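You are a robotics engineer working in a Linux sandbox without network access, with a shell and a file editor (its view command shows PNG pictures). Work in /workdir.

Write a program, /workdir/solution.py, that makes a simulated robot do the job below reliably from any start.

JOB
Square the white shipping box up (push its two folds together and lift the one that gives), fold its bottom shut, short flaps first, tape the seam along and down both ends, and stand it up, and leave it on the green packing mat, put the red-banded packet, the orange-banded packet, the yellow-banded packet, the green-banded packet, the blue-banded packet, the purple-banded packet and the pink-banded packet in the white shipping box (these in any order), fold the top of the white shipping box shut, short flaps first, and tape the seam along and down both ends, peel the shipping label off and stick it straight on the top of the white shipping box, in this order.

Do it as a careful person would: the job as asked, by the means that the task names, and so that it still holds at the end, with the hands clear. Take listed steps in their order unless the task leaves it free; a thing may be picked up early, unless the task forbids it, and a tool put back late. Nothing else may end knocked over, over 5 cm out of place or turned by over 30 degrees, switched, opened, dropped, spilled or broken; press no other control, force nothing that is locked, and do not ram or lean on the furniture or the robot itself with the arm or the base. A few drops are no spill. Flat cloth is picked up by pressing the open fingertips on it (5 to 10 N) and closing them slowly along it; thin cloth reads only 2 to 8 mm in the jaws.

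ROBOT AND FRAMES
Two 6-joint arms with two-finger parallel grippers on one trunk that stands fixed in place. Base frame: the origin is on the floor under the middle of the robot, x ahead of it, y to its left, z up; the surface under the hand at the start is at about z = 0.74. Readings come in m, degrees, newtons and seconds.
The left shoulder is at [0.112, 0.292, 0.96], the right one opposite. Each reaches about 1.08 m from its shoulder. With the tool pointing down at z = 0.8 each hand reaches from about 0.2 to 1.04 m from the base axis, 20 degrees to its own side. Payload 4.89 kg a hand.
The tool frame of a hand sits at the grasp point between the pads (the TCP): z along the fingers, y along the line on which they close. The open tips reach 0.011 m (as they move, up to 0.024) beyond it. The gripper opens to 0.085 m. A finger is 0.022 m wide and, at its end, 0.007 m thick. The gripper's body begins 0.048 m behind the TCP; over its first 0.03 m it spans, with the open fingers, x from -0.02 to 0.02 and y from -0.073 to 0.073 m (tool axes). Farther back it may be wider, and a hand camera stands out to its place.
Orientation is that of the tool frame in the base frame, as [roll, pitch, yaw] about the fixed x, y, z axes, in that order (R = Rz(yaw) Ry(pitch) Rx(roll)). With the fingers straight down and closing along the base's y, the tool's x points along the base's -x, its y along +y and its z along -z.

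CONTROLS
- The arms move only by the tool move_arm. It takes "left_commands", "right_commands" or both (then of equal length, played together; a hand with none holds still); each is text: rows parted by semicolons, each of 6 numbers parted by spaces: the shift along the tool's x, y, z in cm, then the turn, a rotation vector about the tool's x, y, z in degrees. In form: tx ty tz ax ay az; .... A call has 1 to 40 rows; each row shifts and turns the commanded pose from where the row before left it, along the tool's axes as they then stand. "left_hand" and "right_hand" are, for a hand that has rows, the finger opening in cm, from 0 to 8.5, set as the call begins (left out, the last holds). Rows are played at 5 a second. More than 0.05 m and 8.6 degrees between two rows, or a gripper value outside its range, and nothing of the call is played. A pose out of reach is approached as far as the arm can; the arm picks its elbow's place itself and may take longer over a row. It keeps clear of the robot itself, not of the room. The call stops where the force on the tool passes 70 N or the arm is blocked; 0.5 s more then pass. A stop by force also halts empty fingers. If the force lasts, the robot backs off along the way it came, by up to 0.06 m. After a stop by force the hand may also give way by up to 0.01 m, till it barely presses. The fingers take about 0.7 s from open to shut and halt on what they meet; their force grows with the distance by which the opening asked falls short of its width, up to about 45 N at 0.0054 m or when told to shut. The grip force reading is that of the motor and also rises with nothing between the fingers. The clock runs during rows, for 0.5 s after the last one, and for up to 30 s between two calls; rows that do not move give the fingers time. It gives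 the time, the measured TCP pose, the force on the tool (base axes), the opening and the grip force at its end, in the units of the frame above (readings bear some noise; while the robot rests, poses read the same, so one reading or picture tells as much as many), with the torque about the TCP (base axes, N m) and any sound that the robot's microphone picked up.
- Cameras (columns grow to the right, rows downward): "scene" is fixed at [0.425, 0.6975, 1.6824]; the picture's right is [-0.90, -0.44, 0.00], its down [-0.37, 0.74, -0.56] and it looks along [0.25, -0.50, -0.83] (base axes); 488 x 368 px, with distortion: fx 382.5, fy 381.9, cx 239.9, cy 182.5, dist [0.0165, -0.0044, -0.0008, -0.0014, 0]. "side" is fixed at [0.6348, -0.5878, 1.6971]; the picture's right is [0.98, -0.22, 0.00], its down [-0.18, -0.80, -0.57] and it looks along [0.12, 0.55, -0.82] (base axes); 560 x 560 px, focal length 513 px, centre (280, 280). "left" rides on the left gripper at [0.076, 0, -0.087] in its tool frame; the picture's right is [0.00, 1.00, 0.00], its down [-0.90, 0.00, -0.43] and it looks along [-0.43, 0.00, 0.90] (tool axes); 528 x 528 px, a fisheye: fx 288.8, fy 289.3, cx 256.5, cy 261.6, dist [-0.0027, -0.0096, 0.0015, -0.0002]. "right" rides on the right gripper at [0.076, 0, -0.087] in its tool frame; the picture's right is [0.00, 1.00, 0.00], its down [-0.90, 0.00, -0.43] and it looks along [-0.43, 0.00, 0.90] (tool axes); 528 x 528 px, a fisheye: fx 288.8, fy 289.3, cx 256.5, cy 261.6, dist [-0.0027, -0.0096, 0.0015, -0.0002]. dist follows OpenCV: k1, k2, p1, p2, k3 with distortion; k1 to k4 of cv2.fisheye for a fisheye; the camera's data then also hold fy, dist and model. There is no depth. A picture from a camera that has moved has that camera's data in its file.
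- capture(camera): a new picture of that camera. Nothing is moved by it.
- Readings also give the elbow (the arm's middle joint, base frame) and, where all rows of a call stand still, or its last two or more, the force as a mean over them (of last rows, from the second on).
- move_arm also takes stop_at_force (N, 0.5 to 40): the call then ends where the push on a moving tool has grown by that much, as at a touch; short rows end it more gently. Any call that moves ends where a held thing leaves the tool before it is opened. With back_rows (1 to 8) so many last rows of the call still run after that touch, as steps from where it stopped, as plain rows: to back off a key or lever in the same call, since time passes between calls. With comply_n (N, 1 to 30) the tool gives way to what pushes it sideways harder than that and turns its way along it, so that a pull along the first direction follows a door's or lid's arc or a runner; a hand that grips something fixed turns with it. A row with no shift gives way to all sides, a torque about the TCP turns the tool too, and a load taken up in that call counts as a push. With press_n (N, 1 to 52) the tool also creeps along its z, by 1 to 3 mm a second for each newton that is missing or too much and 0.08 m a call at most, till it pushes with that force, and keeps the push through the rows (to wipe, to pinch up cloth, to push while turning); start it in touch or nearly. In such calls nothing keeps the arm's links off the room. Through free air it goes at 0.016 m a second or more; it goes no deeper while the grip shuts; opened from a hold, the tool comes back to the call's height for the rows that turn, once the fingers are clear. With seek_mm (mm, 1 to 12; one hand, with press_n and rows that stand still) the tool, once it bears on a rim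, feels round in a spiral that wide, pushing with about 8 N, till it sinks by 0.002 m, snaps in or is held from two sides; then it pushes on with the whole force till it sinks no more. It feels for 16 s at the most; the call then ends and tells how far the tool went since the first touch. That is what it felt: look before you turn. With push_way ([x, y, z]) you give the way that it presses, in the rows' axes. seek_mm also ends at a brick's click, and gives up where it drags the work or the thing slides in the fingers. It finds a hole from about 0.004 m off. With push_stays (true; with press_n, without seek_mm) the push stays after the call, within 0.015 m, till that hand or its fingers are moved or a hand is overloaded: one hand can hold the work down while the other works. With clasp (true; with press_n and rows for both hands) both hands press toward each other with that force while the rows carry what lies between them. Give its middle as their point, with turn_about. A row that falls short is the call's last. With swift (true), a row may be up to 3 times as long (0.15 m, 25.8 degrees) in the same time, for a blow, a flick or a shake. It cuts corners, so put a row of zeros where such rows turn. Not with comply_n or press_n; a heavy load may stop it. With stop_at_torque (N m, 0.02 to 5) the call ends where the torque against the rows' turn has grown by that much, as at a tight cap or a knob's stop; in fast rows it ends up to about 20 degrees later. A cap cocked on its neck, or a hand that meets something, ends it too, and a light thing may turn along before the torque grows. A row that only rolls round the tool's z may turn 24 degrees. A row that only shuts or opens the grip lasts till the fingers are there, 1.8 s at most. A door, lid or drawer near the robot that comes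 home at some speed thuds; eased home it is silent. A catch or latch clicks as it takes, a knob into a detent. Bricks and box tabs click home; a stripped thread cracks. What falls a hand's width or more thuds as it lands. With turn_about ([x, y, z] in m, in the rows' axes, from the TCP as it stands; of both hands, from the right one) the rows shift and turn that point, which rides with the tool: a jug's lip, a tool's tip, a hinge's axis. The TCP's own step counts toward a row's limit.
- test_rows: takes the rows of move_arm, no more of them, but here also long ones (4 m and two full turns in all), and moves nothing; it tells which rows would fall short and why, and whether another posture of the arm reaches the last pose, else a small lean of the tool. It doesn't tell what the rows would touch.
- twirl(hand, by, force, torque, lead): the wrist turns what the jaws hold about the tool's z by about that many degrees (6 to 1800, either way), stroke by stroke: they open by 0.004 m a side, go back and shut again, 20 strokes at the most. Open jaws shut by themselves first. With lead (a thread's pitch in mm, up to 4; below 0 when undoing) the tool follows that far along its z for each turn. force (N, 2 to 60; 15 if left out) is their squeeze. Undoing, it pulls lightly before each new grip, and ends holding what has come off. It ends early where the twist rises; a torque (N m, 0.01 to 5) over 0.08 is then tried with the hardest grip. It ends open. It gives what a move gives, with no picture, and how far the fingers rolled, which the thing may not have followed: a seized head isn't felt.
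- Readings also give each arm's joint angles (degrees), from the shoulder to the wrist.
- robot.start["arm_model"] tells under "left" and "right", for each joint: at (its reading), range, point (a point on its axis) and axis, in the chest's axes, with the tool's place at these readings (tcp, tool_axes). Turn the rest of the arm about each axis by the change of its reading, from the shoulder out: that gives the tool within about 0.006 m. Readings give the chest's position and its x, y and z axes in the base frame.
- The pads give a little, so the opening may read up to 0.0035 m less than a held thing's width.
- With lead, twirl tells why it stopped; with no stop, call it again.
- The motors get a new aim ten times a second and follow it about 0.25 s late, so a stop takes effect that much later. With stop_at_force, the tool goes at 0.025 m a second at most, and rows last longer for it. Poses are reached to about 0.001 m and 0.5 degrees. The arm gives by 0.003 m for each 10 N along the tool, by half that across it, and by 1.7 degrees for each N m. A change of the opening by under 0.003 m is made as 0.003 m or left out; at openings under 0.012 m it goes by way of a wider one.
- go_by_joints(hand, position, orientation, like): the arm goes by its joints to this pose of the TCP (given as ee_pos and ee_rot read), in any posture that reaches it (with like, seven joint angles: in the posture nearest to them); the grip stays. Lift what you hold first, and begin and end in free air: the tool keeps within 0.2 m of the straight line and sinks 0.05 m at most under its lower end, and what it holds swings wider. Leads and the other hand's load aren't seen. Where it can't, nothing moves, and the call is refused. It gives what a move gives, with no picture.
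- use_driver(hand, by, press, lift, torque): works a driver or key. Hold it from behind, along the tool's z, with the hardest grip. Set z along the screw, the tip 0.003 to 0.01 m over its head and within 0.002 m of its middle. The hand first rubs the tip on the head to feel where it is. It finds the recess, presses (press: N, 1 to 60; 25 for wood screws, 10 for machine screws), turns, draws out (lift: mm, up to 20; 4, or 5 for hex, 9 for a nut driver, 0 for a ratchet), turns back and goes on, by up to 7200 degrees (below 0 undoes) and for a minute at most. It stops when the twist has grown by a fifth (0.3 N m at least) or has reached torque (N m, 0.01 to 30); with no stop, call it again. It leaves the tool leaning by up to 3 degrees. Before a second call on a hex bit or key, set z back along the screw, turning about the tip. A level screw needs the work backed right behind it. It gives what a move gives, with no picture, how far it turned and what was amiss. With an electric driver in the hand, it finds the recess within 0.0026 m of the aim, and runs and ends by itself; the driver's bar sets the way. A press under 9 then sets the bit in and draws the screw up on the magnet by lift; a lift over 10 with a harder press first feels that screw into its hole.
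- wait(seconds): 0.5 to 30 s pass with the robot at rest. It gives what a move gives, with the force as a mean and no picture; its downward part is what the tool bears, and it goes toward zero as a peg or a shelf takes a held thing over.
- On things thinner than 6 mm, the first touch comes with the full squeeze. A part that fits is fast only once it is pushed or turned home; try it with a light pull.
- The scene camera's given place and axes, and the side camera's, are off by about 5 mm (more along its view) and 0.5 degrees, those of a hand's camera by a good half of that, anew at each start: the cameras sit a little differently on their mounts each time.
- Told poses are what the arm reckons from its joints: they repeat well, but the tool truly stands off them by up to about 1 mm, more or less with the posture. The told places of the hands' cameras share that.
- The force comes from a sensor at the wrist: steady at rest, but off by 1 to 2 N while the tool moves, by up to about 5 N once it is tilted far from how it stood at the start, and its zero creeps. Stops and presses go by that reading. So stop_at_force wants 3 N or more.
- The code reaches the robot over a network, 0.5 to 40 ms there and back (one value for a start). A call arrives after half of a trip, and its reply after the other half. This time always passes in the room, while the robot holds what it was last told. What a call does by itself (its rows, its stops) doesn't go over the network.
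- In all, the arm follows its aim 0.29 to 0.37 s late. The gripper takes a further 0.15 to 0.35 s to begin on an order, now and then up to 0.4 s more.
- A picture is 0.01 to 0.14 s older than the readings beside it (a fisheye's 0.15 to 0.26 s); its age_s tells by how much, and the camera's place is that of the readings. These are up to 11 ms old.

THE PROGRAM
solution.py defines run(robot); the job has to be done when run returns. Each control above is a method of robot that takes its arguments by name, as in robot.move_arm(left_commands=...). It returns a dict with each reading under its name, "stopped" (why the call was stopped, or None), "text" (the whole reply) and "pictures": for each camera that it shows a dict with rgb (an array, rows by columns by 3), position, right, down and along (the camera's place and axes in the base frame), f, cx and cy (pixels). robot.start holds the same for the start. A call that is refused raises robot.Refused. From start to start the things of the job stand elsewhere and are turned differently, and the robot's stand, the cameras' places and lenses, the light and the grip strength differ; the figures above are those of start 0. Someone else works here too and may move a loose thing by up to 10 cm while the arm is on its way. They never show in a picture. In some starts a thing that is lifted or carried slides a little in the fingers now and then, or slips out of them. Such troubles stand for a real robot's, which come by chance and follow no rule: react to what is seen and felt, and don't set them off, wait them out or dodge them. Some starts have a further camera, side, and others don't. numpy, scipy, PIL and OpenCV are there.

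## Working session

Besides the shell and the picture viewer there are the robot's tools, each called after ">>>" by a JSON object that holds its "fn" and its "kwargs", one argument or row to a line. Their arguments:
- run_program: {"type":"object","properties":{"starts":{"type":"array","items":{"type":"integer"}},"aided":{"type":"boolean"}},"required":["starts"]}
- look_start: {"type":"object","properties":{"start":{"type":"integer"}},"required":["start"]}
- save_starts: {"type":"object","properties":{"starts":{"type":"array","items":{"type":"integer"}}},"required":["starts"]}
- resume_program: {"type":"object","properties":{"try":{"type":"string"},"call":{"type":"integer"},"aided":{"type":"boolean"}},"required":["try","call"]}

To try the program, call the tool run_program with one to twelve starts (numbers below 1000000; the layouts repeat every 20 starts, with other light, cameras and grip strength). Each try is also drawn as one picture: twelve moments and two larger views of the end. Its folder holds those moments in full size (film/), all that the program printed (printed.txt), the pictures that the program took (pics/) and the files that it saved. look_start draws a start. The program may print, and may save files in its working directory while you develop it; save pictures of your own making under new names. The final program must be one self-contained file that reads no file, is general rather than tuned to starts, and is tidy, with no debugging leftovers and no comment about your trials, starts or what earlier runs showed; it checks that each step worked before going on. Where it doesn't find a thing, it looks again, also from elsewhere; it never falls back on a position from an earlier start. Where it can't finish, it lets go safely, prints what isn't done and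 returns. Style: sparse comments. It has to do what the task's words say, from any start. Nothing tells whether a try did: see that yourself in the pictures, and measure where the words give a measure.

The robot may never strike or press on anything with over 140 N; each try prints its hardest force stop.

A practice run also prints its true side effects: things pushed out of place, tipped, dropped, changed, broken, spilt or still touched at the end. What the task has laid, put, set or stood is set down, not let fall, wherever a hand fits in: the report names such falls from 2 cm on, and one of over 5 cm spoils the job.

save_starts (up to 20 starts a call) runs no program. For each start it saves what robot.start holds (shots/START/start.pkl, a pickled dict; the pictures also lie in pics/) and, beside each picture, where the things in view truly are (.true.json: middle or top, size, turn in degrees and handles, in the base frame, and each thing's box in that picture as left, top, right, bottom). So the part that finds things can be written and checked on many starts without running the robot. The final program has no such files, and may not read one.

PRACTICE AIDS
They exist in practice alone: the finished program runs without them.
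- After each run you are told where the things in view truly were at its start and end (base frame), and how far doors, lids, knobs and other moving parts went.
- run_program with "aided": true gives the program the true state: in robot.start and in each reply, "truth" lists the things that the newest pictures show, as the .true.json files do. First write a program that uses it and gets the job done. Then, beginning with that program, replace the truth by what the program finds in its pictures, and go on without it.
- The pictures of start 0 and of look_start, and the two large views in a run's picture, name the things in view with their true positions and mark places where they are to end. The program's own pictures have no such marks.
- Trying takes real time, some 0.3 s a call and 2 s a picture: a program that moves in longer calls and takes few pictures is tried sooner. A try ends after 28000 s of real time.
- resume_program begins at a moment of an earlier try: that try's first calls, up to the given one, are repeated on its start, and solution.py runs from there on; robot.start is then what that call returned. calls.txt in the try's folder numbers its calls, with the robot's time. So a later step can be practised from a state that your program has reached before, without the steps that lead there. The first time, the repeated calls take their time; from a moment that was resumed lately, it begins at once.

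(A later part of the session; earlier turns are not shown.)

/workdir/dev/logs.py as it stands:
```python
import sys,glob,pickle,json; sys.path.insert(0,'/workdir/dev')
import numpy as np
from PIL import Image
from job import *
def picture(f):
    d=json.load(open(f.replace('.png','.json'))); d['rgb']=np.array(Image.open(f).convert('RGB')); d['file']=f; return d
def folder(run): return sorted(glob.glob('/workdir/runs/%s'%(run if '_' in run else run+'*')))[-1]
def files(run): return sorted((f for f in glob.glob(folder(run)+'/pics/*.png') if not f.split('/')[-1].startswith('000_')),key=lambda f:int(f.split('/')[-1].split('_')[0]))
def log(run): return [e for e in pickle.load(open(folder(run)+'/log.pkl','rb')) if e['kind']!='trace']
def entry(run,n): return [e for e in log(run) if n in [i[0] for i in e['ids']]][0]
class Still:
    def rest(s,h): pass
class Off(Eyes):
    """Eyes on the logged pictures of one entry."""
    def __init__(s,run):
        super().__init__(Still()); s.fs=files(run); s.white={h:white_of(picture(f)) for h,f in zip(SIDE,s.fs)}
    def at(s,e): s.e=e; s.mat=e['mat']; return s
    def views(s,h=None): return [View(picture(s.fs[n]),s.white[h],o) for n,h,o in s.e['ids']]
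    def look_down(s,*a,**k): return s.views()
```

```bash
cd /workdir && cat src/a_geometry.py src/b_arms.py
```

```text
import re
from itertools import product

import cv2
import numpy as np
from scipy.optimize import least_squares
from scipy.spatial.transform import Rotation

X, Y, Z = np.eye(3)
SIDE = {'left': 1, 'right': -1}
TABLE = 0.74
CLEAR = TABLE + 0.27

# The box, from the middle of its walls: half length, half width, half height, height of the shut face.
HALF_L, HALF_W, HALF_H, LID = 0.1335, 0.0885, 0.0505, 0.0525
FLAP = 0.086
OPEN_END = HALF_H + FLAP
FLAT_HALF = 0.217

# The tape gun as it lies: origin in its handle, x toward its head, z up.
ROLLER, ROLLER_RADIUS = np.array([0.2325, -0.0355, 0]), 0.012
ROLL = np.array([0.125, 0.026, 0.024])
GUN_HEIGHT = 0.029


class Trouble(Exception):
    """A step has failed."""


# ---------------------------------------------------------------- geometry

def sin(deg):
    return np.sin(np.radians(deg))


def cos(deg):
    return np.cos(np.radians(deg))


def wrap(deg, period=360):
    return (deg + period / 2) % period - period / 2


def unit(v):
    v = np.asarray(v, float)
    return v / np.linalg.norm(v, axis=-1, keepdims=True)


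def rot(axis, deg):
    return cv2.Rodrigues(unit(axis) * np.radians(deg))[0]


def frame(p=(0, 0, 0), R=np.eye(3)):
    M = np.eye(4)
    M[:3, :3], M[:3, 3] = R, p
    return M


def planar(x, y, z, yaw):
    return frame([x, y, z], rot(Z, yaw))


def yaw_of(M):
    return np.degrees(np.arctan2(M[1, 0], M[0, 0]))


def inv(M):
    return frame(-M[:3, :3].T @ M[:3, 3], M[:3, :3].T)


def apply(M, points):
    return np.asarray(points, float) @ M[:3, :3].T + M[:3, 3]


def shifted(M, by):
    return frame(by) @ M


def turn_between(A, B):
    return Rotation.from_matrix(A[:3, :3].T @ B[:3, :3]).as_rotvec(degrees=True)


def gap(A, B):
    return np.linalg.norm(A[:3, 3] - B[:3, 3]), np.linalg.norm(turn_between(A, B))


def tool(p, z, x):
    z = unit(z)
    y = unit(np.cross(z, x))
    return frame(p, np.c_[np.cross(y, z), y, z])


def fingertips(p, z, x, opening=0.0):
    """Tool pose that puts the middle of the fingertips at p."""
    return tool(np.asarray(p, float) - (0.024 - 0.013 * (opening / 0.085) ** 2.2) * unit(z), z, x)


def touching(p, normal, z, x, out=0.0):
    """Tool pose whose shut fingertips touch a surface at p with their leading edge."""
    R = tool(p, z, x)[:3, :3]
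    return fingertips(p + normal * (out + np.abs(normal @ R) @ [0.011, 0.007, 0]), z, x)


def wrist(hand, p, z):
    """The arm's stretch (1 when straight) and its wrist's axes for a tool at p along z."""
    c = p - 0.242 * z - [0.06, 0.42 * SIDE[hand], 0.96]
    heading = np.arctan2(c[1], c[0]) + SIDE[hand] * np.arcsin(min(1, 0.126 / np.hypot(c[0], c[1])))
    across = np.array([-np.sin(heading), np.cos(heading), 0])
    bend = unit(np.cross(z, across))
    joint = c - 0.1 * bend + 0.126 * SIDE[hand] * across
    return np.linalg.norm(joint) / 0.817, bend, across


def roll_of(hand, P):
    """The last joint's angle at tool pose P."""
    z, x = P[:3, 2], P[:3, 0]
    zero = -wrist(hand, P[:3, 3], z)[1]
    return np.degrees(np.arctan2(np.cross(zero, x) @ z, zero @ x))


def in_reach(hand, P):
    stretch, _, across = wrist(hand, P[:3, 3], P[:3, 2])
    return 0.25 < stretch < 0.985 and abs(roll_of(hand, P)) < 173 and abs(across @ P[:3, 2]) < 0.95


def within_reach(hand, P):
    """P, drawn toward the shoulder as far as the arm's length requires."""
    inward = unit([0.06 - P[0, 3], 0.42 * SIDE[hand] - P[1, 3], 0])
    while wrist(hand, P[:3, 3], P[:3, 2])[0] > 0.975:
        P = shifted(P, 0.005 * inward)
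    return P


def raised(hand, P, height):
    return within_reach(hand, shifted(P, (height - P[2, 3]) * Z)) if P[2, 3] < height else P


def blend(hand, A, B, s):
    """A pose between A and B; wide turns go the way that the last joint can."""
    p = A[:3, 3] + s * (B[:3, 3] - A[:3, 3])
    turn = turn_between(A, B)
    if np.linalg.norm(turn) < 30:
        return frame(p, A[:3, :3] @ cv2.Rodrigues(np.radians(turn) * s)[0])
    z = unit(A[:3, 2] + s * (B[:3, 2] - A[:3, 2]))
    roll = roll_of(hand, A) + s * (roll_of(hand, B) - roll_of(hand, A))
    return tool(p, z, rot(z, roll) @ -wrist(hand, p, z)[1])


# ---------------------------------------------------------------- arms

class Arms:
    def __init__(self, robot):
        self.robot = robot
        self.reply = robot.start
        self.aim = {hand: self.pose(hand) for hand in SIDE}

    def pose(self, hand):
        R = Rotation.from_euler('xyz', self.reply[hand + '_ee_rot'], degrees=True).as_matrix()
        return frame(self.reply[hand + '_ee_pos'], R)

    def force(self, hand):
        return np.array(self.reply[hand + '_wrist_force'])

    def opening(self, hand):
        return self.reply[hand + '_gripper_width']

    def holds(self, hand):
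        return self.reply[hand + '_grip_force'] > 8 and self.opening(hand) > 0.012

    def wait(self, seconds):
        self.reply = self.robot.wait(seconds=seconds)

    def rows(self, ways, step, turn):
        last = {hand: self.aim[hand] for hand in ways}
        rows = []
        for i in range(max(map(len, ways.values()))):
            goal = {hand: way[min(i, len(way) - 1)] for hand, way in ways.items()}
            if rows and all(np.allclose(last[hand], goal[hand]) for hand in ways):
                continue
            count = 1
            while True:
                part = [{hand: blend(hand, last[hand], goal[hand], k / count) for hand in ways}
                        for k in range(count + 1)]
                excess = max(np.max(np.divide(gap(a[hand], b[hand]), (step, turn)))
                             for a, b in zip(part, part[1:]) for hand in ways)
                if excess <= 1.001:
                    break
                count = max(count + 1, int(np.ceil(count * excess - 0.001)))
            rows += part[1:]
            last = goal
        return rows

    def text(self, hand, rows):
        poses = [self.aim[hand]] + [row[hand] for row in rows]
        return ';'.join(' '.join('%.4f' % v for v in (*(inv(a) @ b)[:3, 3] * 100, *turn_between(a, b)))
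                        for a, b in zip(poses, poses[1:]))

    def can_reach(self, hand, way):
        rows = self.rows({hand: way}, 0.05, 8.5)
        return 'short' not in self.robot.test_rows(**{hand + '_commands': self.text(hand, rows)})['text']

    def move(self, ways, step=0.04, turn=7.5, grip=None, still=0, touch=None, carrying=False, slack=0.004):
        """Play the hands together through their waypoints. True if a touch of that many newtons ended it."""
        ways = {hand: [way] if isinstance(way, np.ndarray) else list(way) for hand, way in ways.items()}
        rows = self.rows(ways, step, turn)
        rows += rows[-1:] * still
        while rows:
            part = rows[:40]
            call = {hand + '_commands': self.text(hand, part) for hand in ways}
            call.update({hand + '_hand': 100 * grip for hand in ways if grip is not None})
            if touch:
                call['stop_at_force'] = touch
            try:
                self.reply = self.robot.move_arm(**call)
            except self.robot.Refused as refusal:
                raise Trouble(str(refusal)) from refusal
            stopped = self.reply['stopped']
            short = 'out of reach' in self.reply['text']
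            for hand in ways:
                self.aim[hand] = self.pose(hand) if stopped or short else part[-1][hand]
            if stopped and 'held thing' in stopped:
                if carrying:
                    raise Trouble('the load slipped out of the fingers')
                row = int(re.search(r'row (\d+)', stopped).group(1))
                rows = self.rows({hand: [r[hand] for r in rows[row - 1:]] for hand in ways}, step, turn)
            elif stopped and touch and 'blocked' not in stopped:
                return True
            elif stopped:
                raise Trouble(stopped)
            elif short and any(gap(self.aim[hand], part[-1][hand])[0] > slack for hand in ways):
                trace([line[:300] for line in self.reply['text'].split('\n') if 'reach' in line or 'right_joint' in line])
                raise Trouble('a pose is out of reach')
            else:
                rows = rows[40:]
        return False

    def go(self, hand, way, **options):
        return self.move({hand: way}, **options)

    def shift(self, hands, by, **options):
        return self.move({hand: shifted(self.aim[hand], by) for hand in hands}, **options)

    def grip(self, hand, opening):
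        self.go(hand, self.aim[hand], grip=opening, still=5)

    def press(self, hand, way, force, give, idle, reach, widest=np.inf):
        """Advance along way until the push against it has grown from idle to force, or has pried the fingers
        apart to widest; give is in m per newton."""
        gone = stride = 0.0
        for _ in range(12):
            missing = force - (idle - self.force(hand)) @ unit(way)
            if abs(missing) < max(0.9, 0.1 * force) or (missing > 0 and self.opening(hand) > widest):
                break
            if missing * stride < 0:
                give /= 2
            stride = np.clip(missing * give, -0.006, 0.006)
            if gone + stride > reach:
                trace('press', gone, missing, idle, self.force(hand))
                raise Trouble('the %s hand met nothing to press on' % hand)
            gone += stride
            self.shift([hand], unit(way) * stride, still=3)
        trace('pressed', hand, gone, force - missing, self.aim[hand][:3, 3])
        return gone

    def fly(self, ways, **options):
        """A move that ends at rest in free air, where the readings put right what adding up rows gets wrong."""
        self.move(ways, still=3, **options)
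        self.aim.update({hand: self.pose(hand) for hand in ways})

    def travel(self, goals, **options):
        """Hands that are low rise first, and come down last."""
        self.fly({hand: [raised(hand, self.aim[hand], CLEAR), raised(hand, goal, CLEAR), goal]
                  for hand, goal in goals.items()}, **options)

    def lower(self, goals, touch, step=0.005, **options):
        """A guarded move. True if it got there; a touch counts only when it comes again at the same place."""
        def left():
            return max(gap(self.aim[hand], goal)[0] for hand, goal in goals.items())

        best = np.inf
        while self.move(goals, step=step, touch=touch, **options):
            if left() > best - 0.003:
                return False
            best = left()
        return True

    def descend(self, goals, touch=10):
        if not self.lower(goals, touch, still=2):
            raise Trouble('a hand met something on its way down')

    def back_off(self):
        """Low hands draw back and rise together."""
        ways = {hand: [P @ frame(-0.015 * Z), within_reach(hand, shifted(P @ frame(-0.015 * Z), 0.13 * Z))]
                for hand, P in self.aim.items() if P[2, 3] < TABLE + 0.32}
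        if ways:
            self.move(ways, step=0.015, slack=np.inf)

    @staticmethod
    def rest_pose(hand):
        return tool([0.48, 0.42 * SIDE[hand], 1.1], -Z, -X)

    def rest(self, hands=SIDE, grip=None):
        if grip or any(gap(self.aim[hand], self.rest_pose(hand))[0] > 0.01 for hand in hands):
            self.travel({hand: self.rest_pose(hand) for hand in hands}, grip=grip)
```

```bash
cd /workdir && cat src/c_views.py src/e_box.py src/h_label.py
```

```text
# ---------------------------------------------------------------- pictures

CAMERA = frame([0.076, 0, -0.087], rot(Y, -25.5) @ rot(Z, 90))


def looking(hand, eye, target, up):
    """Tool pose whose camera looks from eye at target, or from as near to eye as the arm reaches."""
    eye = np.array(eye, float)
    for _ in range(4):
        z = unit(target - eye)
        x = unit(np.cross(z, up))
        pose = frame(eye, np.c_[x, np.cross(z, x), z]) @ inv(CAMERA)
        eye += (within_reach(hand, pose) - pose)[:3, 3]
    return within_reach(hand, pose)


def above(value, limit, width):
    """A soft test, from -1 to 1."""
    return np.clip((value - limit) / width, -1, 1)


class View:
    """A picture of a hand's fisheye camera, straightened, with the box's white as (1, 1, 1)."""
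    FOCAL, HALF = 260, 350

    def __init__(self, picture, white, opening):
        self.eye = np.array(picture['position'])
        self.axes = Rotation.from_matrix(np.c_[picture['right'], picture['down'], picture['along']]).as_matrix()
        v, u = np.mgrid[-self.HALF:self.HALF, -self.HALF:self.HALF] / self.FOCAL
        self.rays = np.dstack([u, v, np.ones_like(u)]) @ self.axes.T
        off = np.hypot(u, v) + 1e-9
        angle = np.arctan(off)
        bend = angle * np.polyval([*picture['dist'][::-1], 1], angle ** 2) / off
        u, v = u * bend, v * bend
        column, row = np.float32([u * picture['f'] + picture['cx'], v * picture['fy'] + picture['cy']])
        beside_tips = abs(u) - 4.2 * opening
        fingers = v > np.interp(beside_tips, [-0.17, -0.12, 0.13, 0.22], [0.55, 0.09, 0.09, 0.27])
        edge = len(picture['rgb']) - 2
        self.seen = ~fingers & (angle < 0.93) & (np.minimum(column, row) > 1) & (np.maximum(column, row) < edge)
        rgb = cv2.GaussianBlur(np.float32(picture['rgb'] / white), (0, 0), 0.7)
        self.rgb = cv2.remap(rgb, column, row, cv2.INTER_LINEAR)
        self.hue, self.saturation, self.value = cv2.split(cv2.cvtColor(self.rgb, cv2.COLOR_RGB2HSV))

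    def pixels(self, points):
        q = (points - self.eye) @ self.axes
        return q[..., :2] / np.maximum(q[..., 2:], 0.01) * self.FOCAL + self.HALF

    def on(self, plane, where=slice(None)):
        """Where the pixels' rays meet a plane, in its own x and y."""
        eye, rays = apply(inv(plane), self.eye), self.rays[where] @ plane[:3, :3]
        return eye[:2] + rays[..., :2] * eye[2] / np.maximum(-rays[..., 2:], 1e-3)

    def tint(self, hue, spread, saturation):
        """Above zero where the picture has that colour."""
        near = above(spread, abs(wrap(self.hue - hue)), 4)
        return np.minimum.reduce([near, above(self.saturation, saturation, 0.07), above(self.value, 0.1, 0.03)])

    def cover(self, shape, pose):
        mask = np.zeros(self.seen.shape, np.uint8)
        for part in shape:
            hull = cv2.convexHull(np.int32(self.pixels(apply(pose, part)) * 16))
            cv2.fillConvexPoly(mask, hull, 1, cv2.LINE_8, 4)
        return mask

    def rim(self, mask):
        """The rows and columns of the outline of a mask's largest patch, as far as it is in sight."""
        contours = cv2.findContours(np.uint8(mask & self.seen), cv2.RETR_EXTERNAL, cv2.CHAIN_APPROX_NONE)[0]
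        if not contours:
            return None
        column, row = cv2.convexHull(max(contours, key=cv2.contourArea))[:, 0].T
        free = cv2.erode(np.uint8(self.seen), np.ones((5, 5)), borderValue=0)[row, column] > 0
        return (row[free], column[free]) if free.sum() > 20 else None

    def blobs(self, mask, plane):
        """The outlines of a mask's patches on a plane, the largest first."""
        contours = cv2.findContours(np.uint8(mask & self.seen), cv2.RETR_EXTERNAL, cv2.CHAIN_APPROX_NONE)[0]
        outlines = [np.float32(self.on(plane, (c[:, 0, 1], c[:, 0, 0]))) for c in contours if len(c) > 12]
        return sorted(outlines, key=cv2.contourArea, reverse=True)


class Evidence:
    """Views with a map each: 1 where the thing shows, -1 where something else does, 0 where one can't tell."""

    def __init__(self, views, judge):
        self.maps = [(view, np.float32(judge(view) * view.seen)) for view in views]

    def score(self, shape, pose):
        return sum(cv2.sumElems(cv2.copyTo(votes, view.cover(shape, pose)))[0] for view, votes in self.maps)

    def contrast(self, shape, pose):
        """From -1 to 1: how well the outline of the shape follows that of the thing."""
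        agreeing = voting = 0
        for view, votes in self.maps:
            mask, brush = view.cover(shape, pose), np.ones((13, 13), np.uint8)
            band = (cv2.dilate(mask, brush) - cv2.erode(mask, brush)) * (2.0 * mask - 1)
            agreeing += np.sum(band * votes)
            voting += np.sum(abs(band * votes))
        return agreeing / (voting + 50)

    def fit(self, shape, guess, span=0.0, turns=(0,), axis=Z):
        """The best pose, sliding across the guess's axis and turning about it: over a grid, then in ever finer steps."""
        def pose(p):
            return guess @ frame(p[0] * X + p[1] * np.cross(axis, X), rot(axis, p[2]))

        def merit(p):
            return self.score(shape, pose(p)) - 8000 * np.hypot(p[0], p[1])

        offsets = np.linspace(-span, span, 2 * int(span / 0.03) + 1)
        best = max((np.array([x, y, turn]) for x in offsets for y in offsets for turn in turns), key=merit)
        top = merit(best)
        steps = (np.array([step for step in np.ndindex(3, 3, 3) if step != (1, 1, 1)]) - 1) * [0.008, 0.008, 4]
        while steps[:, 0].max() > 0.0004:
            before = top
            for step in steps:
                while (tried := merit(best + step)) > top:
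                    best, top = best + step, tried
            if top == before:
                steps /= 2
        return pose(best)


def white_of(picture):
    """The colour of the flat box in the middle of a picture; the table's wood stands in for overexposed channels."""
    middle = picture['rgb'][194:334, 194:334].reshape(-1, 3)
    white = np.median(middle[middle.sum(1) >= np.percentile(middle.sum(1), 70)], axis=0)
    colours = np.float32(picture['rgb']).reshape(-1, 3)
    wood = colours[colours[:, 0] > 1.5 * colours[:, 2] + 10]
    if white.max() > 248 and len(wood):
        by_wood = np.median(wood, axis=0) / [0.66, 0.519, 0.375]
        white = np.where(white > 248, np.maximum(white, by_wood * white[2] / by_wood[2]), white)
    return white


# ---------------------------------------------------------------- shapes, as lists of convex parts

def block(xs, ys, zs):
    return np.array([[x, y, z] for x in xs for y in ys for z in zs])


def standing(depth, short, long):
    """The box with its upper flaps at these angles; depth is from the middle of its walls to the table."""
    parts = [block((-HALF_W, HALF_W), (-HALF_L, HALF_L), (-depth, HALF_H))]
    for turn, out, half, angle in ((0, HALF_W, 0.13, long), (90, HALF_L, 0.085, short)):
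        flap = apply(frame([out, 0, HALF_H], rot(Y, -angle)), block((-0.003, 0), (-half, half), (0, FLAP)))
        parts += [flap @ rot(Z, turn), flap @ rot(Z, turn + 180)]
    return parts


def lying(far):
    return [block((-OPEN_END, far), (-HALF_L, HALF_L), (-HALF_W, HALF_W))]


def beyond_walls(box, points):
    """How far points lie outside the standing box, seen from above; below zero inside it."""
    return np.max(abs(apply(inv(box), points)[..., :2]) - [HALF_W, HALF_L], axis=-1) + 0.002


def placed(shape, x, y, yaw):
    return planar(x, y, TABLE - np.vstack(shape)[:, 2].min(), yaw)


MAT = [block((-0.1725, 0.1725), (-0.235, 0.235), [0])]
FLAT = [block((-OPEN_END, OPEN_END), (-FLAT_HALF, FLAT_HALF), (0, 0.006))]
HUB = np.array([0.1275, 0.028, 0.025])
HUB_RADIUS = 0.0355
HUB_DISC = np.array([HUB_RADIUS * rot(Z, turn)[0] for turn in range(0, 360, 10)])
HANDLE = block((-0.059, 0.068), (-0.0105, 0.0105), (-0.014, 0.015)) - HUB
WRAPPER = [block((-0.05, 0.05), (-0.023, 0.023), (0.004, 0.014))]
BAND_HEIGHT = 0.016
LABEL = [block((-0.06, 0.06), (-0.046, 0.046), [0])]
LABEL_HEIGHT = TABLE + 0.075


# ---------------------------------------------------------------- handling the box

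def drag_flat(arms, flat, goal, confirm):
    """Slide the flat box over the mat under two fingertips."""
    def spot(hand, height):
        side = SIDE[hand]
        return fingertips([-0.015, side * 0.13, height], [0.15, -side * 0.25, -1], -X)

    arms.travel({hand: flat @ spot(hand, 0.12) for hand in SIDE}, grip=0)
    confirm()
    arms.fly({hand: flat @ spot(hand, 0.03) for hand in SIDE})
    idle = {hand: arms.force(hand) for hand in SIDE}
    arms.move({hand: flat @ spot(hand, 0.007) for hand in SIDE}, step=0.008, still=3)
    for hand in SIDE:
        arms.press(hand, -Z, 9, 0.0003, idle[hand], 0.012)
    held = {hand: inv(flat) @ arms.aim[hand] for hand in SIDE}
    path = [blend('left', flat, goal, s) for s in np.linspace(0, 1, 7)[1:]]
    arms.move({hand: [M @ held[hand] for M in path] for hand in SIDE}, step=0.012)
    arms.shift(SIDE, 0.1 * Z, step=0.02)


def square_up(arms, flat, confirm):
    """Push the folds together, lift the right one and bend it on till it stops; from there it springs back to square."""
    def fold(hand, y, height, lean):
        inward = -SIDE[hand]
        z, face = np.array([0, inward * sin(lean), -cos(lean)]), np.array([0, inward * cos(lean), sin(lean)])
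        return flat @ fingertips(np.array([0, y, height]) - 0.007 * face, z, -X)

    def left(angle, push):
        lean = np.interp(angle, [15, 50, 90], [10, 20, 35])
        return fold('left', 0.215 - push, 0.0035 + 0.014 * max(0, sin(lean) - 0.17), lean)

    def right(angle, push, inset):
        arm = 0.17 - inset
        return fold('right', -0.045 - arm * cos(angle) + push, np.interp(angle, [10, 50], [0.0025, 0.004]) + arm * sin(angle), 10)

    arms.travel({'left': fold('left', 0.205, 0.1, 10), 'right': fold('right', -0.225, 0.1, 10)}, grip=0)
    confirm()
    # The left fingers come down over the card and sweep aside what lies close to it.
    arms.descend({'left': fold('left', 0.195, 0.0145, 10), 'right': fold('right', -0.224, 0.0145, 10)})
    arms.go('left', [fold('left', 0.232, 0.0135, 10), fold('left', 0.224, 0.0135, 10)], step=0.008)
    arms.descend({'left': fold('left', 0.224, 0.0035, 10), 'right': fold('right', -0.224, 0.0084, 10)})
    arms.move({'left': left(2, 0.014), 'right': right(2, 0.014, 0)}, step=0.005)
    arc = [(6, .014, 0), (12, .012, 0), (20, .008, 0), (30, .005, 0), (40, .004, 0), (50, .003, .002),
           (60, .002, .004), (70, .001, .006), (80, .001, .008), (88, 0, .009)]
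    arms.move({'left': [left(*step[:2]) for step in arc], 'right': [right(*step) for step in arc]}, step=0.015)
    arms.go('left', [shifted(arms.aim['left'], flat[:3, :3] @ [0, 0.06, 0.06]), fold('left', 0.365, 0.2, 10)])
    for angle in (100, 110, 120, 128):
        arms.lower({'right': right(angle, 0, 0.01)}, 35)
    arms.lower({'right': shifted(arms.aim['right'], -0.09 * Z)}, 5, step=0.004)
    arms.wait(8)
    arms.go('right', raised('right', arms.aim['right'], TABLE + 0.225), step=0.006)
    arms.shift(['right'], [0, -0.1, 0.08])


def carry(arms, box, goal, confirm, rolling=None):
    """Clasp the box by its ends and take it to goal; given its shape, also roll it over, away from the robot.
    Once it stands on its bottom it stays on the mat and is slid."""
    lift = 0.008 if box[2, 3] > TABLE + LID + 0.01 else 0
    lean, camera_side = (47, 1) if rolling else (36, -1)

    def clasp(hand, out):
        ahead, inward = rot(Y, pitch) @ X, -SIDE[hand] * Y
        z, face = cos(lean) * ahead + sin(lean) * inward, cos(lean) * inward - sin(lean) * ahead
        return fingertips(-inward * (HALF_L + out) - 0.027 * ahead - 0.011 * face, z, camera_side * face, 0.05)

    def let_go(across):
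        if lift:
            arms.shift(SIDE, -0.014 * Z, step=0.002, touch=3)
        arms.move({hand: shifted(arms.aim[hand], side * 0.025 * across + 0.003 * Z) for hand, side in SIDE.items()}, step=0.01)
        arms.move({hand: within_reach(hand, shifted(arms.aim[hand], side * 0.04 * across + 0.15 * Z))
                   for hand, side in SIDE.items()})

    # Steeper hands reach a box that stands more askew.
    for pitch in (45,) if rolling else (45, 55, 65, 75, 45):
        grasps = [(hand, M @ clasp(hand, 0.03)) for hand in SIDE for M in (box, goal)]
        if all(in_reach(hand, P) and abs(roll_of(hand, P)) < 168 for hand, P in grasps):
            break
    arms.travel({hand: within_reach(hand, shifted(box @ clasp(hand, 0.045), 0.13 * Z)) for hand in SIDE},
                grip=0.05)
    confirm()
    arms.descend({hand: box @ clasp(hand, 0.02) for hand in SIDE})
    idle = {hand: arms.force(hand) for hand in SIDE}
    arms.move({hand: box @ clasp(hand, -0.005) for hand in SIDE}, step=0.008, still=3)
    squeeze = np.mean([side * (arms.force(hand) - idle[hand]) @ box[:3, 1] for hand, side in SIDE.items()])
    if squeeze < 6:
        arms.move({hand: box @ clasp(hand, 0.04) for hand in SIDE})
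        raise Trouble('the hands did not find the ends of the box')

    path = []
    for s in np.linspace(0, 1, 16):
        R = rot(Z, yaw_of(box) + s * (yaw_of(goal) - yaw_of(box))) @ rot(Y, 90 * s if rolling else 0)
        p = box[:3, 3] + s * (goal[:3, 3] - box[:3, 3])
        if rolling:
            p[2] = TABLE - np.min(np.vstack(rolling) @ R[2])
        path.append(frame(p + lift * Z, R))
    arms.move({hand: [M @ clasp(hand, -0.005) for M in path] for hand in SIDE}, step=0.02, turn=6.1, still=2)
    let_go(goal[:3, 1])


def fold_short_flaps(arms, box, bend, confirm):
    """Both at once, so that their pushes cancel; bent far in and held, they stay about level."""
    def at(hand, angle, out=0.002):
        outward = SIDE[hand] * Y
        along, normal = cos(angle) * Z - sin(angle) * outward, cos(angle) * outward + sin(angle) * Z
        lean = np.interp(angle, [0, 90, 130, 165], [35, 30, 22, 9])
        point = 0.1317 * outward + 0.047 * Z + 0.068 * along
        return box @ touching(point, normal, -sin(lean) * outward - cos(lean) * Z, outward, out)

    arms.travel({hand: shifted(at(hand, 0, 0.04), 0.07 * Z) for hand in SIDE}, grip=0)
    confirm()
    arms.move({hand: at(hand, 0, 0.012) for hand in SIDE}, step=0.02)
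    arms.move({hand: [at(hand, a) for a in np.linspace(0, bend, 16)] for hand in SIDE}, step=0.006, touch=22)
    arms.wait(12)
    arms.move({hand: [at(hand, a, 0.004) for a in (125, 100, 75, 50)] for hand in SIDE}, step=0.015)
    arms.move({hand: shifted(arms.aim[hand], SIDE[hand] * 0.06 * box[:3, 1] + 0.09 * Z) for hand in SIDE})


def fold_long_flaps(arms, box, confirm):
    """Both at once. They catch on short flaps that stand too high."""
    def at(hand, angle, out=0.002):
        outward, own_side = SIDE[hand] * box[:3, 0], SIDE[hand] * Y
        along, normal = cos(angle) * Z - sin(angle) * outward, cos(angle) * outward + sin(angle) * Z
        point = box[:3, 3] + 0.0867 * outward + 0.051 * Z + 0.066 * along
        return touching(point, normal, -sin(38) * own_side - cos(38) * Z, outward, out)

    arms.travel({hand: within_reach(hand, shifted(at(hand, 0, 0.04), 0.08 * Z)) for hand in SIDE}, grip=0)
    confirm()
    arms.move({hand: at(hand, 0, 0.014) for hand in SIDE}, step=0.02)
    caught = arms.move({hand: [at(hand, a) for a in np.linspace(0, 50, 6)] for hand in SIDE}, step=0.005, touch=18)
    if caught:
        arms.move({hand: at(hand, 0, 0.03) for hand in SIDE}, step=0.01)
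    else:
        arms.move({hand: [at(hand, a) for a in np.linspace(60, 92, 4)] for hand in SIDE}, step=0.008)
        arms.wait(8)
        arms.move({hand: [at(hand, a, 0.004) for a in (75, 60, 45, 30)] for hand in SIDE}, step=0.012)
    arms.move({hand: shifted(arms.aim[hand], [0, SIDE[hand] * 0.08, 0.08]) for hand in SIDE})
    if caught:
        raise Trouble('the long flaps caught on the short ones')


# ---------------------------------------------------------------- the label

LABEL_SPOT = planar(0.033, 0, LID, 90)


def pinch(label, x, height, pitch):
    """The right hand's pose for holding the label's near end by its faces."""
    return label @ fingertips([x, 0, height], [cos(pitch), 0, -sin(pitch)], Y)


def reach_for_label(arms, label):
    arms.travel({'right': pinch(label, -0.11, 0.12, 22)}, grip=0.022)


def peel_label(arms, label):
    arms.go('right', pinch(label, -0.076, 0.007, 22), step=0.025, still=2, slack=0.015)
    if not arms.lower({'right': pinch(label, -0.046, 0.004, 22)}, 5):
        arms.go('right', [pinch(label, -0.076, 0.008, 22), pinch(label, -0.11, 0.12, 22)], step=0.02)
        raise Trouble('the fingers ran into the label feeder')
    arms.grip('right', 0)
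    arms.go('right', [pinch(label, -0.045, 0.025, 22), pinch(label, -0.035, 0.07, 26), pinch(label, -0.03, 0.15, 35)],
            step=0.006)


def dab(arms, label, x, y=0.0):
    def finger(height):
        return touching(apply(label, [x, y, height]), Z, label[:3, :3] @ [-sin(20), 0, -cos(20)], -X)

    hold_down(arms, finger(0.012), finger(0), 0, 8)


def lay_label(arms, spot):
    """Lay the far end down first, pin it with the left hand, let go and press the rest on."""
    def held(height):
        return pinch(spot, 0.06 - np.sqrt(0.105 ** 2 - height ** 2), height, 35)

    arms.fly({'right': [shifted(held(0.085), 0.04 * Z), held(0.085)]}, step=0.02)
    arms.go('right', [held(height) for height in (0.07, 0.055, 0.04, 0.028, 0.017)], step=0.005, still=2)
    arms.travel({'left': fingertips(apply(spot, [0.06, 0, 0.08]), spot[:3, :3] @ [-sin(20), 0, -cos(20)], -X)}, grip=0)
    for x in (0.048, 0.024, 0):
        dab(arms, spot, x)
        if x:
            arms.shift(['left'], 0.012 * Z)
    arms.grip('right', 0.018)
    arms.go('right', [pinch(spot, -0.09, 0.017, 35), pinch(spot, -0.14, 0.1, 35)], step=0.006)
    for x in (-0.024, -0.048):
        arms.shift(['left'], 0.025 * Z)
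        dab(arms, spot, x)
    arms.shift(['left'], 0.1 * Z)
```

```bash
cd /workdir && ls runs | tail -14; ls runs/075_start506 runs/075_start506/film; tail -30 runs/075_start506/printed.txt | cut -c1-220; echo ------; tail -20 runs/075_start508/printed.txt | cut -c1-220
```

```text
074_start411
074_start412
074_start414
074_start417
075_start500
075_start502
075_start503
075_start504
075_start506
075_start507
075_start508
075_start510
075_start513
075_start515
runs/075_start506:
calls.pkl
calls.txt
film
film.png
log.pkl
pics
printed.txt
solution.py

runs/075_start506/film:
00_0s.png
01_43s.png
02_92s.png
03_165s.png
04_238s.png
05_337s.png
06_469s.png
07_660s.png
08_872s.png
09_1080s.png
10_1265s.png
11_1418s.png
605 heard thud call 238
772 heard thud call 298
985 short by 0.0215
989 short by 0.0213
993 short by 0.0214
994 heard thud call 401
1076 short by 0.0206
1080 short by 0.021
1084 short by 0.021
1174 short by 0.0236
1178 short by 0.0237
1182 short by 0.0239
1337 heard thud call 538
Setback: the load slipped out of the fingers 538
1362 no gun [146]
Setback: the tape gun has moved 547
1377 no gun [149]
Setback: the tape gun has moved 555
1392 no gun [152]
Setback: the tape gun has moved 563
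1406 no gun [155]
Setback: the tape gun has moved 571
Given up: the tape gun could not be put back. Not done: tape its top, stick the label on.
square@0[bw=178] fold@51[bbf=50 fbf=51] tape@86[sag0; sag4] stand@176[] put@200[blu(-14,446,-88) DROP@-84; blu(25,28,-70) lean8 tilt149 w34 high10 ok; yel(99,311,-85) DROP@-85; yel(-23,51,90) lean8 high11 the fingers mis
grip 44 t 1418 calls 574 box[3 3 2] gun[4 3 2] hold[3 1 2] packet[2 4 4]
------
93 box_is_at False true off [ 2. -6. -0.] pic [12, 13]
Setback: the box has moved 44
106 OTHER SHAPE  pic [16, 17]
238 OFF gun [-0.2  7.9 -1. ] pic [32]
259 OFF hold [ 5.9  0.4 -3.6] pic [34]
624 heard thud call 249
776 heard thud call 306
1032 OFF gun [-0.3  6.9 -0.8] pic [102]
1169 heard thud call 458
Setback: the load slipped out of the fingers 458
Setback: the tape gun is nowhere to be seen 469
Setback: the tape gun is nowhere to be seen 480
Setback: the tape gun is nowhere to be seen 491
Given up: the tape gun could not be put back. Not done: tape its top, stick the label on.
square@0[bw=178] fold@61[bbf=50 fbf=50] tape@96[sag0; sag3] stand@185[] put@209[blu(-32,451,-37) DROP@-86; blu(-42,-1,61) lean8 ok; pur(140,405,51) DROP@46; pur(42,375,62) ok] fold@361[rtf=85; btf=51 ftf=50] tape@395[sag
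grip 37 t 1242 calls 493 box[2 6 1] gun[5 8 1] hold[6 1 4] packet[3 3 6]
```

View /workdir/runs/075_start506/film.png

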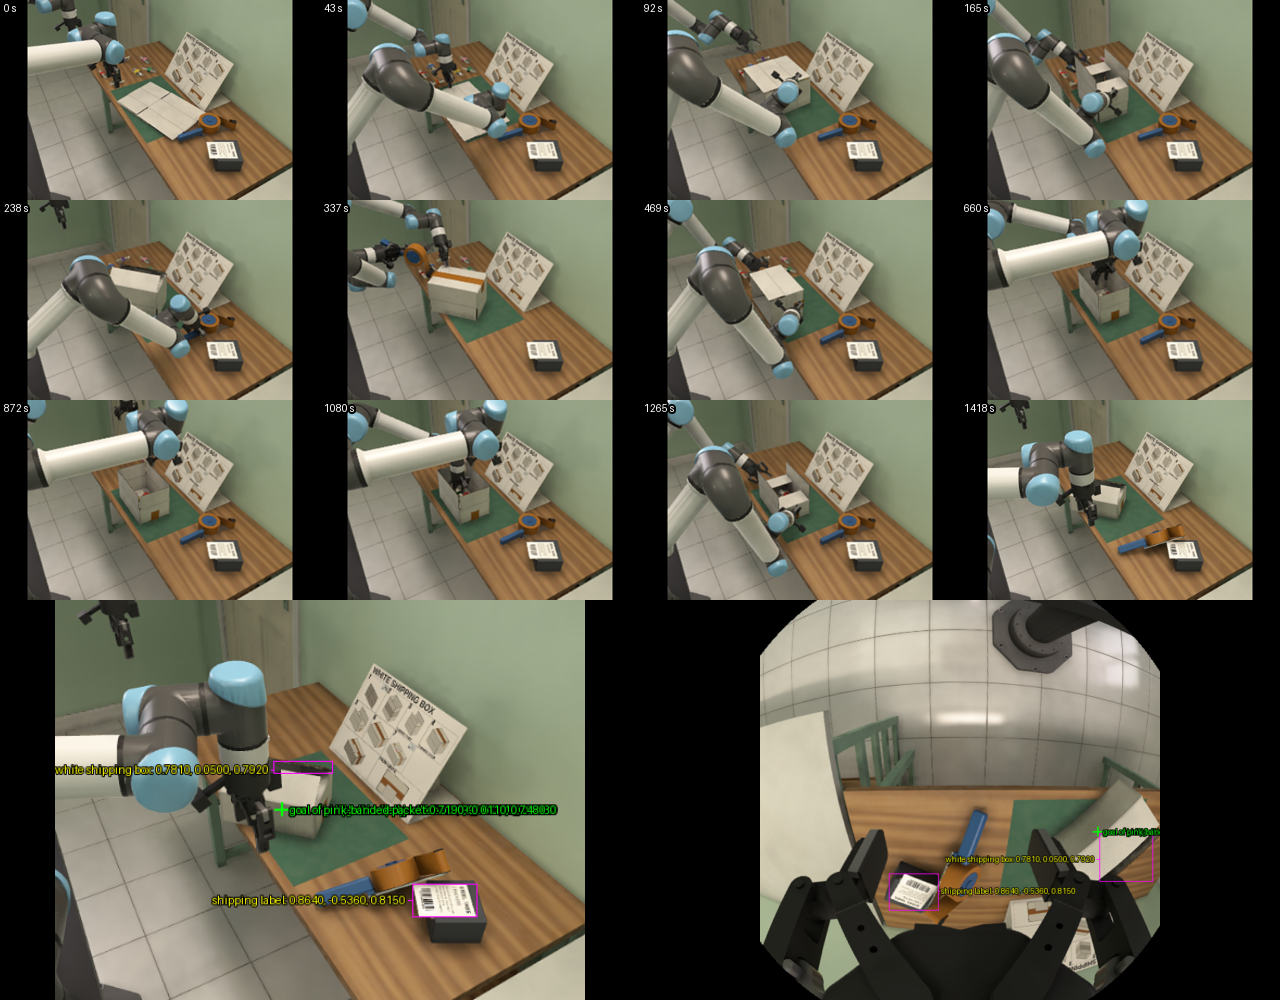

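View /workdir/runs/075_start508/film.png

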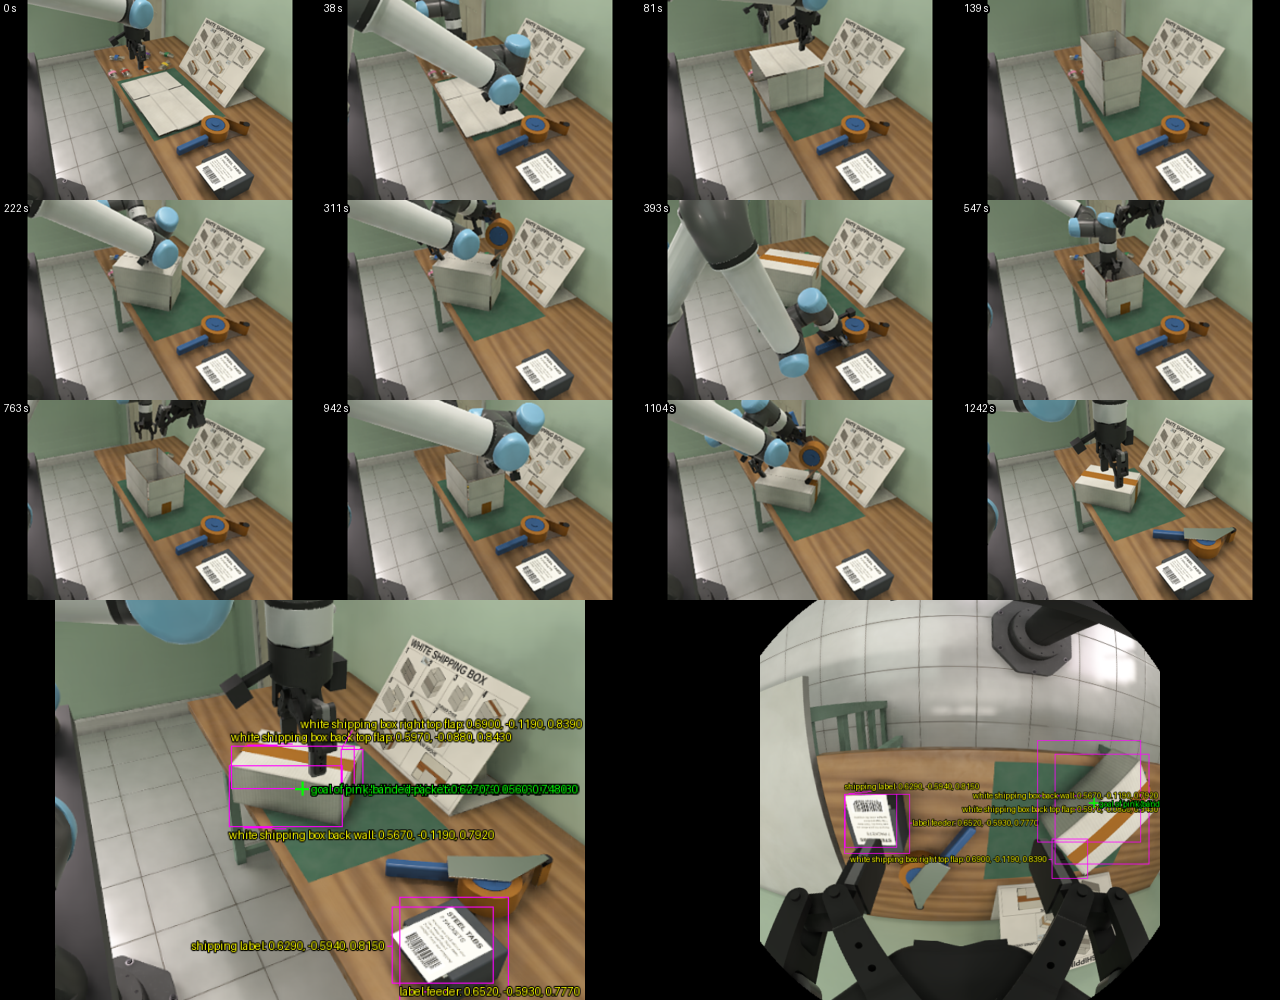

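```bash
cd /workdir && cat dev/watch.py | head -150; cat dev/drops.py; cat dev/full.py; cat dev/tapelog.py
```

```text
"""Runs the real program; with aid, compares what it saw with the truth and logs the pictures. Nothing of it steers."""
import job,pickle,time
from job import *
import traceback
KEEP=('white shipping box','white shipping box inside','blue tape gun'); CALLS=[]
LOG=[]; S=dict(truth={},ids=[],n=0,job=None); ERR={}
def clock(): return round(S['job'].arms.reply['clock'])
def say(*a): print(clock(),*a)
job.trace=lambda *a: LOG.append(dict(kind='trace',a=a)) if a[0] in('hub','at','pressed') else say(*[np.round(v,4) if isinstance(v,(np.ndarray,float,tuple)) else v for v in a])
def err(k,v,lim,*more):
    v=np.array(v,float); ERR[k]=np.maximum(ERR.get(k,0),abs(v))
    if np.any(abs(v)>lim): say('OFF',k,v.round(1),*more,'pic',[i[0] for i in S['ids']])
def d(p,q,per=360): return [*((p-q)[:2,3]*1000),wrap(yaw_of(p)-yaw_of(q),per)]
def tbox(shape):
    t=S['truth'].get('box inside')
    if t is None: return None
    M=placed(shape,*t['top'][:2],wrap(t['yaw']+90,180))
    if shape is FLAT: return M@frame([0.045,-0.085,0])
    if len(shape)==1: return M@frame([0.045 if shape[0][:,0].max()>0.1 else -0.045,0,0])
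    return M
def angles(): return ' '.join('%s=%.0f'%(''.join(w[0] for w in n.split()[1:]),t['now']) for n,t in sorted(S['truth'].items()) if 'now' in t and abs(t['now'])>3 and abs(t['now']-90)>4.5)
class Robot:
    def __init__(s,r): s.r=r; s.start=r.start; s.Refused=r.Refused; s.calls=0; s.heard=[]
    def __getattr__(s,n):
        def f(**k):
            s.calls+=1; r=getattr(s.r,n)(**k)
            if n=='test_rows': return r
            if n=='capture':
                S['truth'].update({t['name'].replace('white shipping ',''):t for t in r.get('truth',[])}); S['ids'].append((S['n'],k['camera'],S['job'].arms.opening(k['camera']))); S['n']+=1
            if 'right_ee_pos' in r:
                CALLS.append(dict(n=s.calls,name=n,where=[f.name for f in traceback.extract_stack()[-9:-1]],**{k:v for k,v in r.items() if k not in('pictures','truth','text')},truth={t['name'].replace('white shipping ',''):t for t in r.get('truth',[]) if t['name'] in KEEP},box=S['job'].box))
            for h in re.findall(r'heard: (.*)',r.get('text','')):
                s.heard.append(h)
                if not re.match('rip|snap',h): say('heard',h[:60],'call',s.calls)
            return r
        return f
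def hook(cls,name,after,before=None):
    f=getattr(cls,name)
    def g(s,*a,**k):
        if before: before(s,*a)
        r=f(s,*a,**k); after(s,r,*a)
        if name!='views': LOG.append(dict(kind=name,ids=S['ids'],truth=S['truth'],mat=S['job'].eyes.mat,args=[x for x in a if isinstance(x,(np.ndarray,list,str,set)) and not(isinstance(x,list) and x and isinstance(x[0],View))],result=dict(r) if isinstance(r,dict) else r))
        return r
    setattr(cls,name,g)
tp=lambda t: planar(*t['centre'][:2],TABLE,t['yaw'])
def fresh(s,*a): S['truth']={}; S['ids']=[]
def a_box(s,r,options,*a):
    b=tbox(r[0]); an=angles()
    if b is not None: err('box',d(r[1],b),[8,8,3.5])
    if r[0] is not options[0][0]: say('OTHER SHAPE',an,'pic',[i[0] for i in S['ids']])
    elif an!=S.get('an') and an: S['line'].append(an)
    S['an']=an
def a_at(s,r,shape,box,*a):
    b=tbox(shape)
    if not r or (b is not None and gap(b,box)[0]>0.009): say('box_is_at',r,'true off',b is not None and np.round(d(b,box)),'pic',[i[0] for i in S['ids']])
def a_gun(s,r,*a):
    t=S['truth'].get('blue tape gun')
    if r is None: say('no gun',[i[0] for i in S['ids']])
    elif t: err('gun',d(r,true_gun(t)),[6,6,3])
def a_hold(s,r):
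    t=S['truth'].get('blue tape gun')
    if r is None: say('no hold',[i[0] for i in S['ids']]); return
    G=s.arms.pose('right')@inv(r); sag=turn_between(GUN_GRASP,r)[1]
    S['line'].append('sag%.0f'%sag) if abs(sag-S.get('sag',99))>2.5 else 0; S['sag']=sag
    if t: err('hold',(apply(inv(G),t['centre'])-[0.091,0.0175,0])*1000,[5,5,5])
def a_packet(s,r,name,*a):
    t=S['truth'].get(name+'-banded packet')
    if r is None: say('no packet',name,t and t['centre'],[i[0] for i in S['ids']])
    elif t: err('packet',[*apply(inv(tp(t)),r[:3,3])[:2]*1000,d(r,tp(t),180)[2]],[8,7,9],name)
def a_packets(s,r,names,*a):
    if set(names)-set(r): say('packets missing',set(names)-set(r))
def a_label(s,r,*a):
    t=S['truth'].get('shipping label')
    if t: err('label',d(r,tp(t),90),[5,5,3])
def a_on(s,r,spot):
    t=S['truth'].get('shipping label'); b=tbox(S['job'].shape); b=S['job'].box if b is None else b
    say('label on',r,t and ((apply(inv(b),t['centre'])*1000).round(),round(wrap(t['yaw']-yaw_of(b),180),1),t['tilt'],t['foot_top_z']))
hook(Eyes,'views',lambda *a:0,fresh); hook(Eyes,'find_box',a_box); hook(Eyes,'box_is_at',a_at); hook(Eyes,'gun_below',a_gun); hook(Eyes,'find_gun',a_gun)
hook(Eyes,'hold_on_gun',a_hold); hook(Eyes,'packet_below',a_packet); hook(Eyes,'find_packets',a_packets); hook(Eyes,'find_label',a_label); hook(Eyes,'label_is_on',a_on)
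hook(Eyes,'label_is_at',lambda *a:0); hook(Eyes,'find_mat',lambda *a:0)
hook(Eyes,'tape_is_whole',lambda s,r,*a: r or say('TAPE NOT WHOLE',[i[0] for i in S['ids']]))
_init,_steps,_attempt=Job.__init__,Job.steps,Job.attempt
def init(s,robot): _init(s,robot); S['job']=s
def steps(s):
    def w(n,f):
        def g():
            S['line']=[]; S['sag']=99; c=s.arms.robot.calls
            try: f()
            finally: S['all'].append('%s@%d[%s]'%(n.split()[0],c,'; '.join(S['line']))); pickle.dump(LOG,open('log.pkl','wb')); pickle.dump(CALLS,open('calls.pkl','wb'))
        return n,g
    return [w(*x) for x in _steps(s)][:S.get('upto',99)]
def attempt(s,*a):
    r=_attempt(s,*a)
    if not r: say('  (call %d)'%s.arms.robot.calls)
    return r
Job.__init__,Job.steps,Job.attempt=init,steps,attempt
_can=Arms.can_reach
def can(s,h,way):
    r=_can(s,h,way)
    if not r: S['line'].append('noreach')
    return r
Arms.can_reach=can
_grip=job.lift_gun
def lift(arms,g): S['grip']=round(arms.reply['right_grip_force']); _grip(arms,g)
job.lift_gun=lift
def run(robot):
    S['all']=[]; R=Robot(robot)
    try: job.run(R)
    finally: print(' '.join(S['all'])); print('grip',S.get('grip'),'t',clock(),'calls',R.calls,' '.join('%s%s'%(k,v.round().astype(int)) for k,v in ERR.items()))
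"""Practice of the recovery: my own driver opens the fingers during a carry."""
import watch,job
from watch import *
rng=None; done=set(); cur={}
_stow=job.stow_packet
def stow(arms,box,slots,hold,confirm):
    global rng
    rng=rng or np.random.default_rng(int(arms.reply['clock']*1000))
    n=cur['name']
    if n not in done and cur.get('drops',0)<2 and (inv(box)@arms.aim['left'])[0,3]>-0.03 and rng.random()<0.45:
        cur['drops']=cur.get('drops',0)+1
        done.add(n)
        x,y,layer=slots[0]; laid=planar(x,y,FLOOR+layer*PACKET[2],-90 if y>=0 else 90)
        level=box@shifted(laid,[-x,-0.2*y,0.05])@PACKET_GRASP; over=raised('left',level,CLEAR); up=raised('left',arms.aim['left'],CLEAR)
        ss=np.linspace(0,1,60); P=[blend('left',up,over,s) for s in ss]; b=np.array([beyond_walls(box,p[:3,3]) for p in P]); u=rng.random()
        i=rng.choice(np.nonzero((b>-.02)&(b<.07))[0]) if u<.45 else rng.choice(np.nonzero(b>.07)[0]) if u<.6 else rng.choice(np.nonzero(b<-.02)[0]) if u<.85 else 59
        arms.go('left',[up,P[i]],step=0.025); arms.grip('left',0.061); arms.grip('left',0.034)
        cur['out'].append('DROP@%.0f'%(b[i]*1000)); raise Trouble('test drop')
    done.add(n)
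    return _stow(arms,box,slots,hold,confirm)
job.stow_packet=stow
_gp=job.grip_packet
def gp(arms,g):
    cur['out'].append('lean%.0f'%np.degrees(np.arccos(-g[2,2]))); t=S['truth'].get(cur['name']+'-banded packet')
    try: _gp(arms,g)
    finally:
        if t and t['tilt']>10: cur['out'].append('tilt%d w%.0f'%(t['tilt'],1000*arms.opening('left')))
        if arms.aim['left'][2,3]-g[2,3]>.002: cur['out'].append('high%.0f'%(1000*(arms.aim['left'][2,3]-g[2,3])))
job.grip_packet=gp
_one=Job.pack_one
def one(s,name,packet,slots,waiting,stubborn):
    cur.update(name=name,out=[]); L=inv(s.box)@packet; n=len(slots); place=s.packing_place
    try: _one(s,name,packet,slots,waiting,stubborn)
    except Trouble as t: cur['out'].append(str(t)[:45] if 'test' not in str(t) else ''); raise
    else: cur['out'].append('ok' if len(slots)<n else 'LEFT IN' if name not in waiting else 'BOX AWAY' if place!=s.packing_place else 'drag')
    finally: cur['out']==['lean0','ok'] and name not in cur.setdefault('again',set()) or cur.setdefault('again',set()).add(name) or S['line'].append('%s(%.0f,%.0f,%.0f) %s'%(name[:3],*L[:2,3]*1000,yaw_of(L),' '.join(o for o in cur['out'] if o and o!='lean0')))
Job.pack_one=one
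def att(s,action,*a):
    try: action(*a); return True
    except Trouble as t:
        if action.__name__!='one': print('Setback:',t,s.arms.robot.calls)
        s.arms.back_off(); return False
Job.attempt=att
import sys; sys.path.insert(0,'/workdir/dev')
from watch import run
import sys; sys.path.insert(0,'/workdir/dev')
from logs import *
def calls(run): return pickle.load(open(folder(run)+'/calls.pkl','rb'))
def pose(c,h): return frame(c[h+'_ee_pos'],Rotation.from_euler('xyz',c[h+'_ee_rot'],degrees=True).as_matrix())
if __name__=='__main__':
    run=sys.argv[1]; lo,hi=(int(v) for v in sys.argv[2:4]) if len(sys.argv)>2 else (0,9999)
    C=calls(run); last=None
    for c in C:
        if 'tape_seam' not in c['where'] or not lo<=c['n']<=hi: continue
        B=c['box']; P=pose(c,'right'); R=B[:3,:3]
        t=c['truth'].get('box inside'); g=c['truth'].get('blue tape gun')
        s=''
        if t:
            T=planar(*t['top'][:2],B[2,3],wrap(t['yaw']+90,180)); e=inv(B)@T; s+=' box%s%4.0f'%((e[:2,3]*1000).round(),yaw_of(e))
        if g:
            gc=apply(inv(P),g['centre'])*1000; s+=' gun%s'%gc.round()
        w=[x for x in c['where'][c['where'].index('tape_seam')+1:] if x not in('go','move','shift','fly')]
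        print(c['n'],'%-12s'%'/'.join(w),'tcp',(apply(inv(B),P[:3,3])*1000).round(),'F',(np.array(c['right_wrist_force'])@R).round(1),'M',(np.array(c['right_torque'])@R).round(2),'w%.1f'%(c['right_gripper_width']*1000),'L',(np.array(c['left_wrist_force'])@R).round(),s)
```

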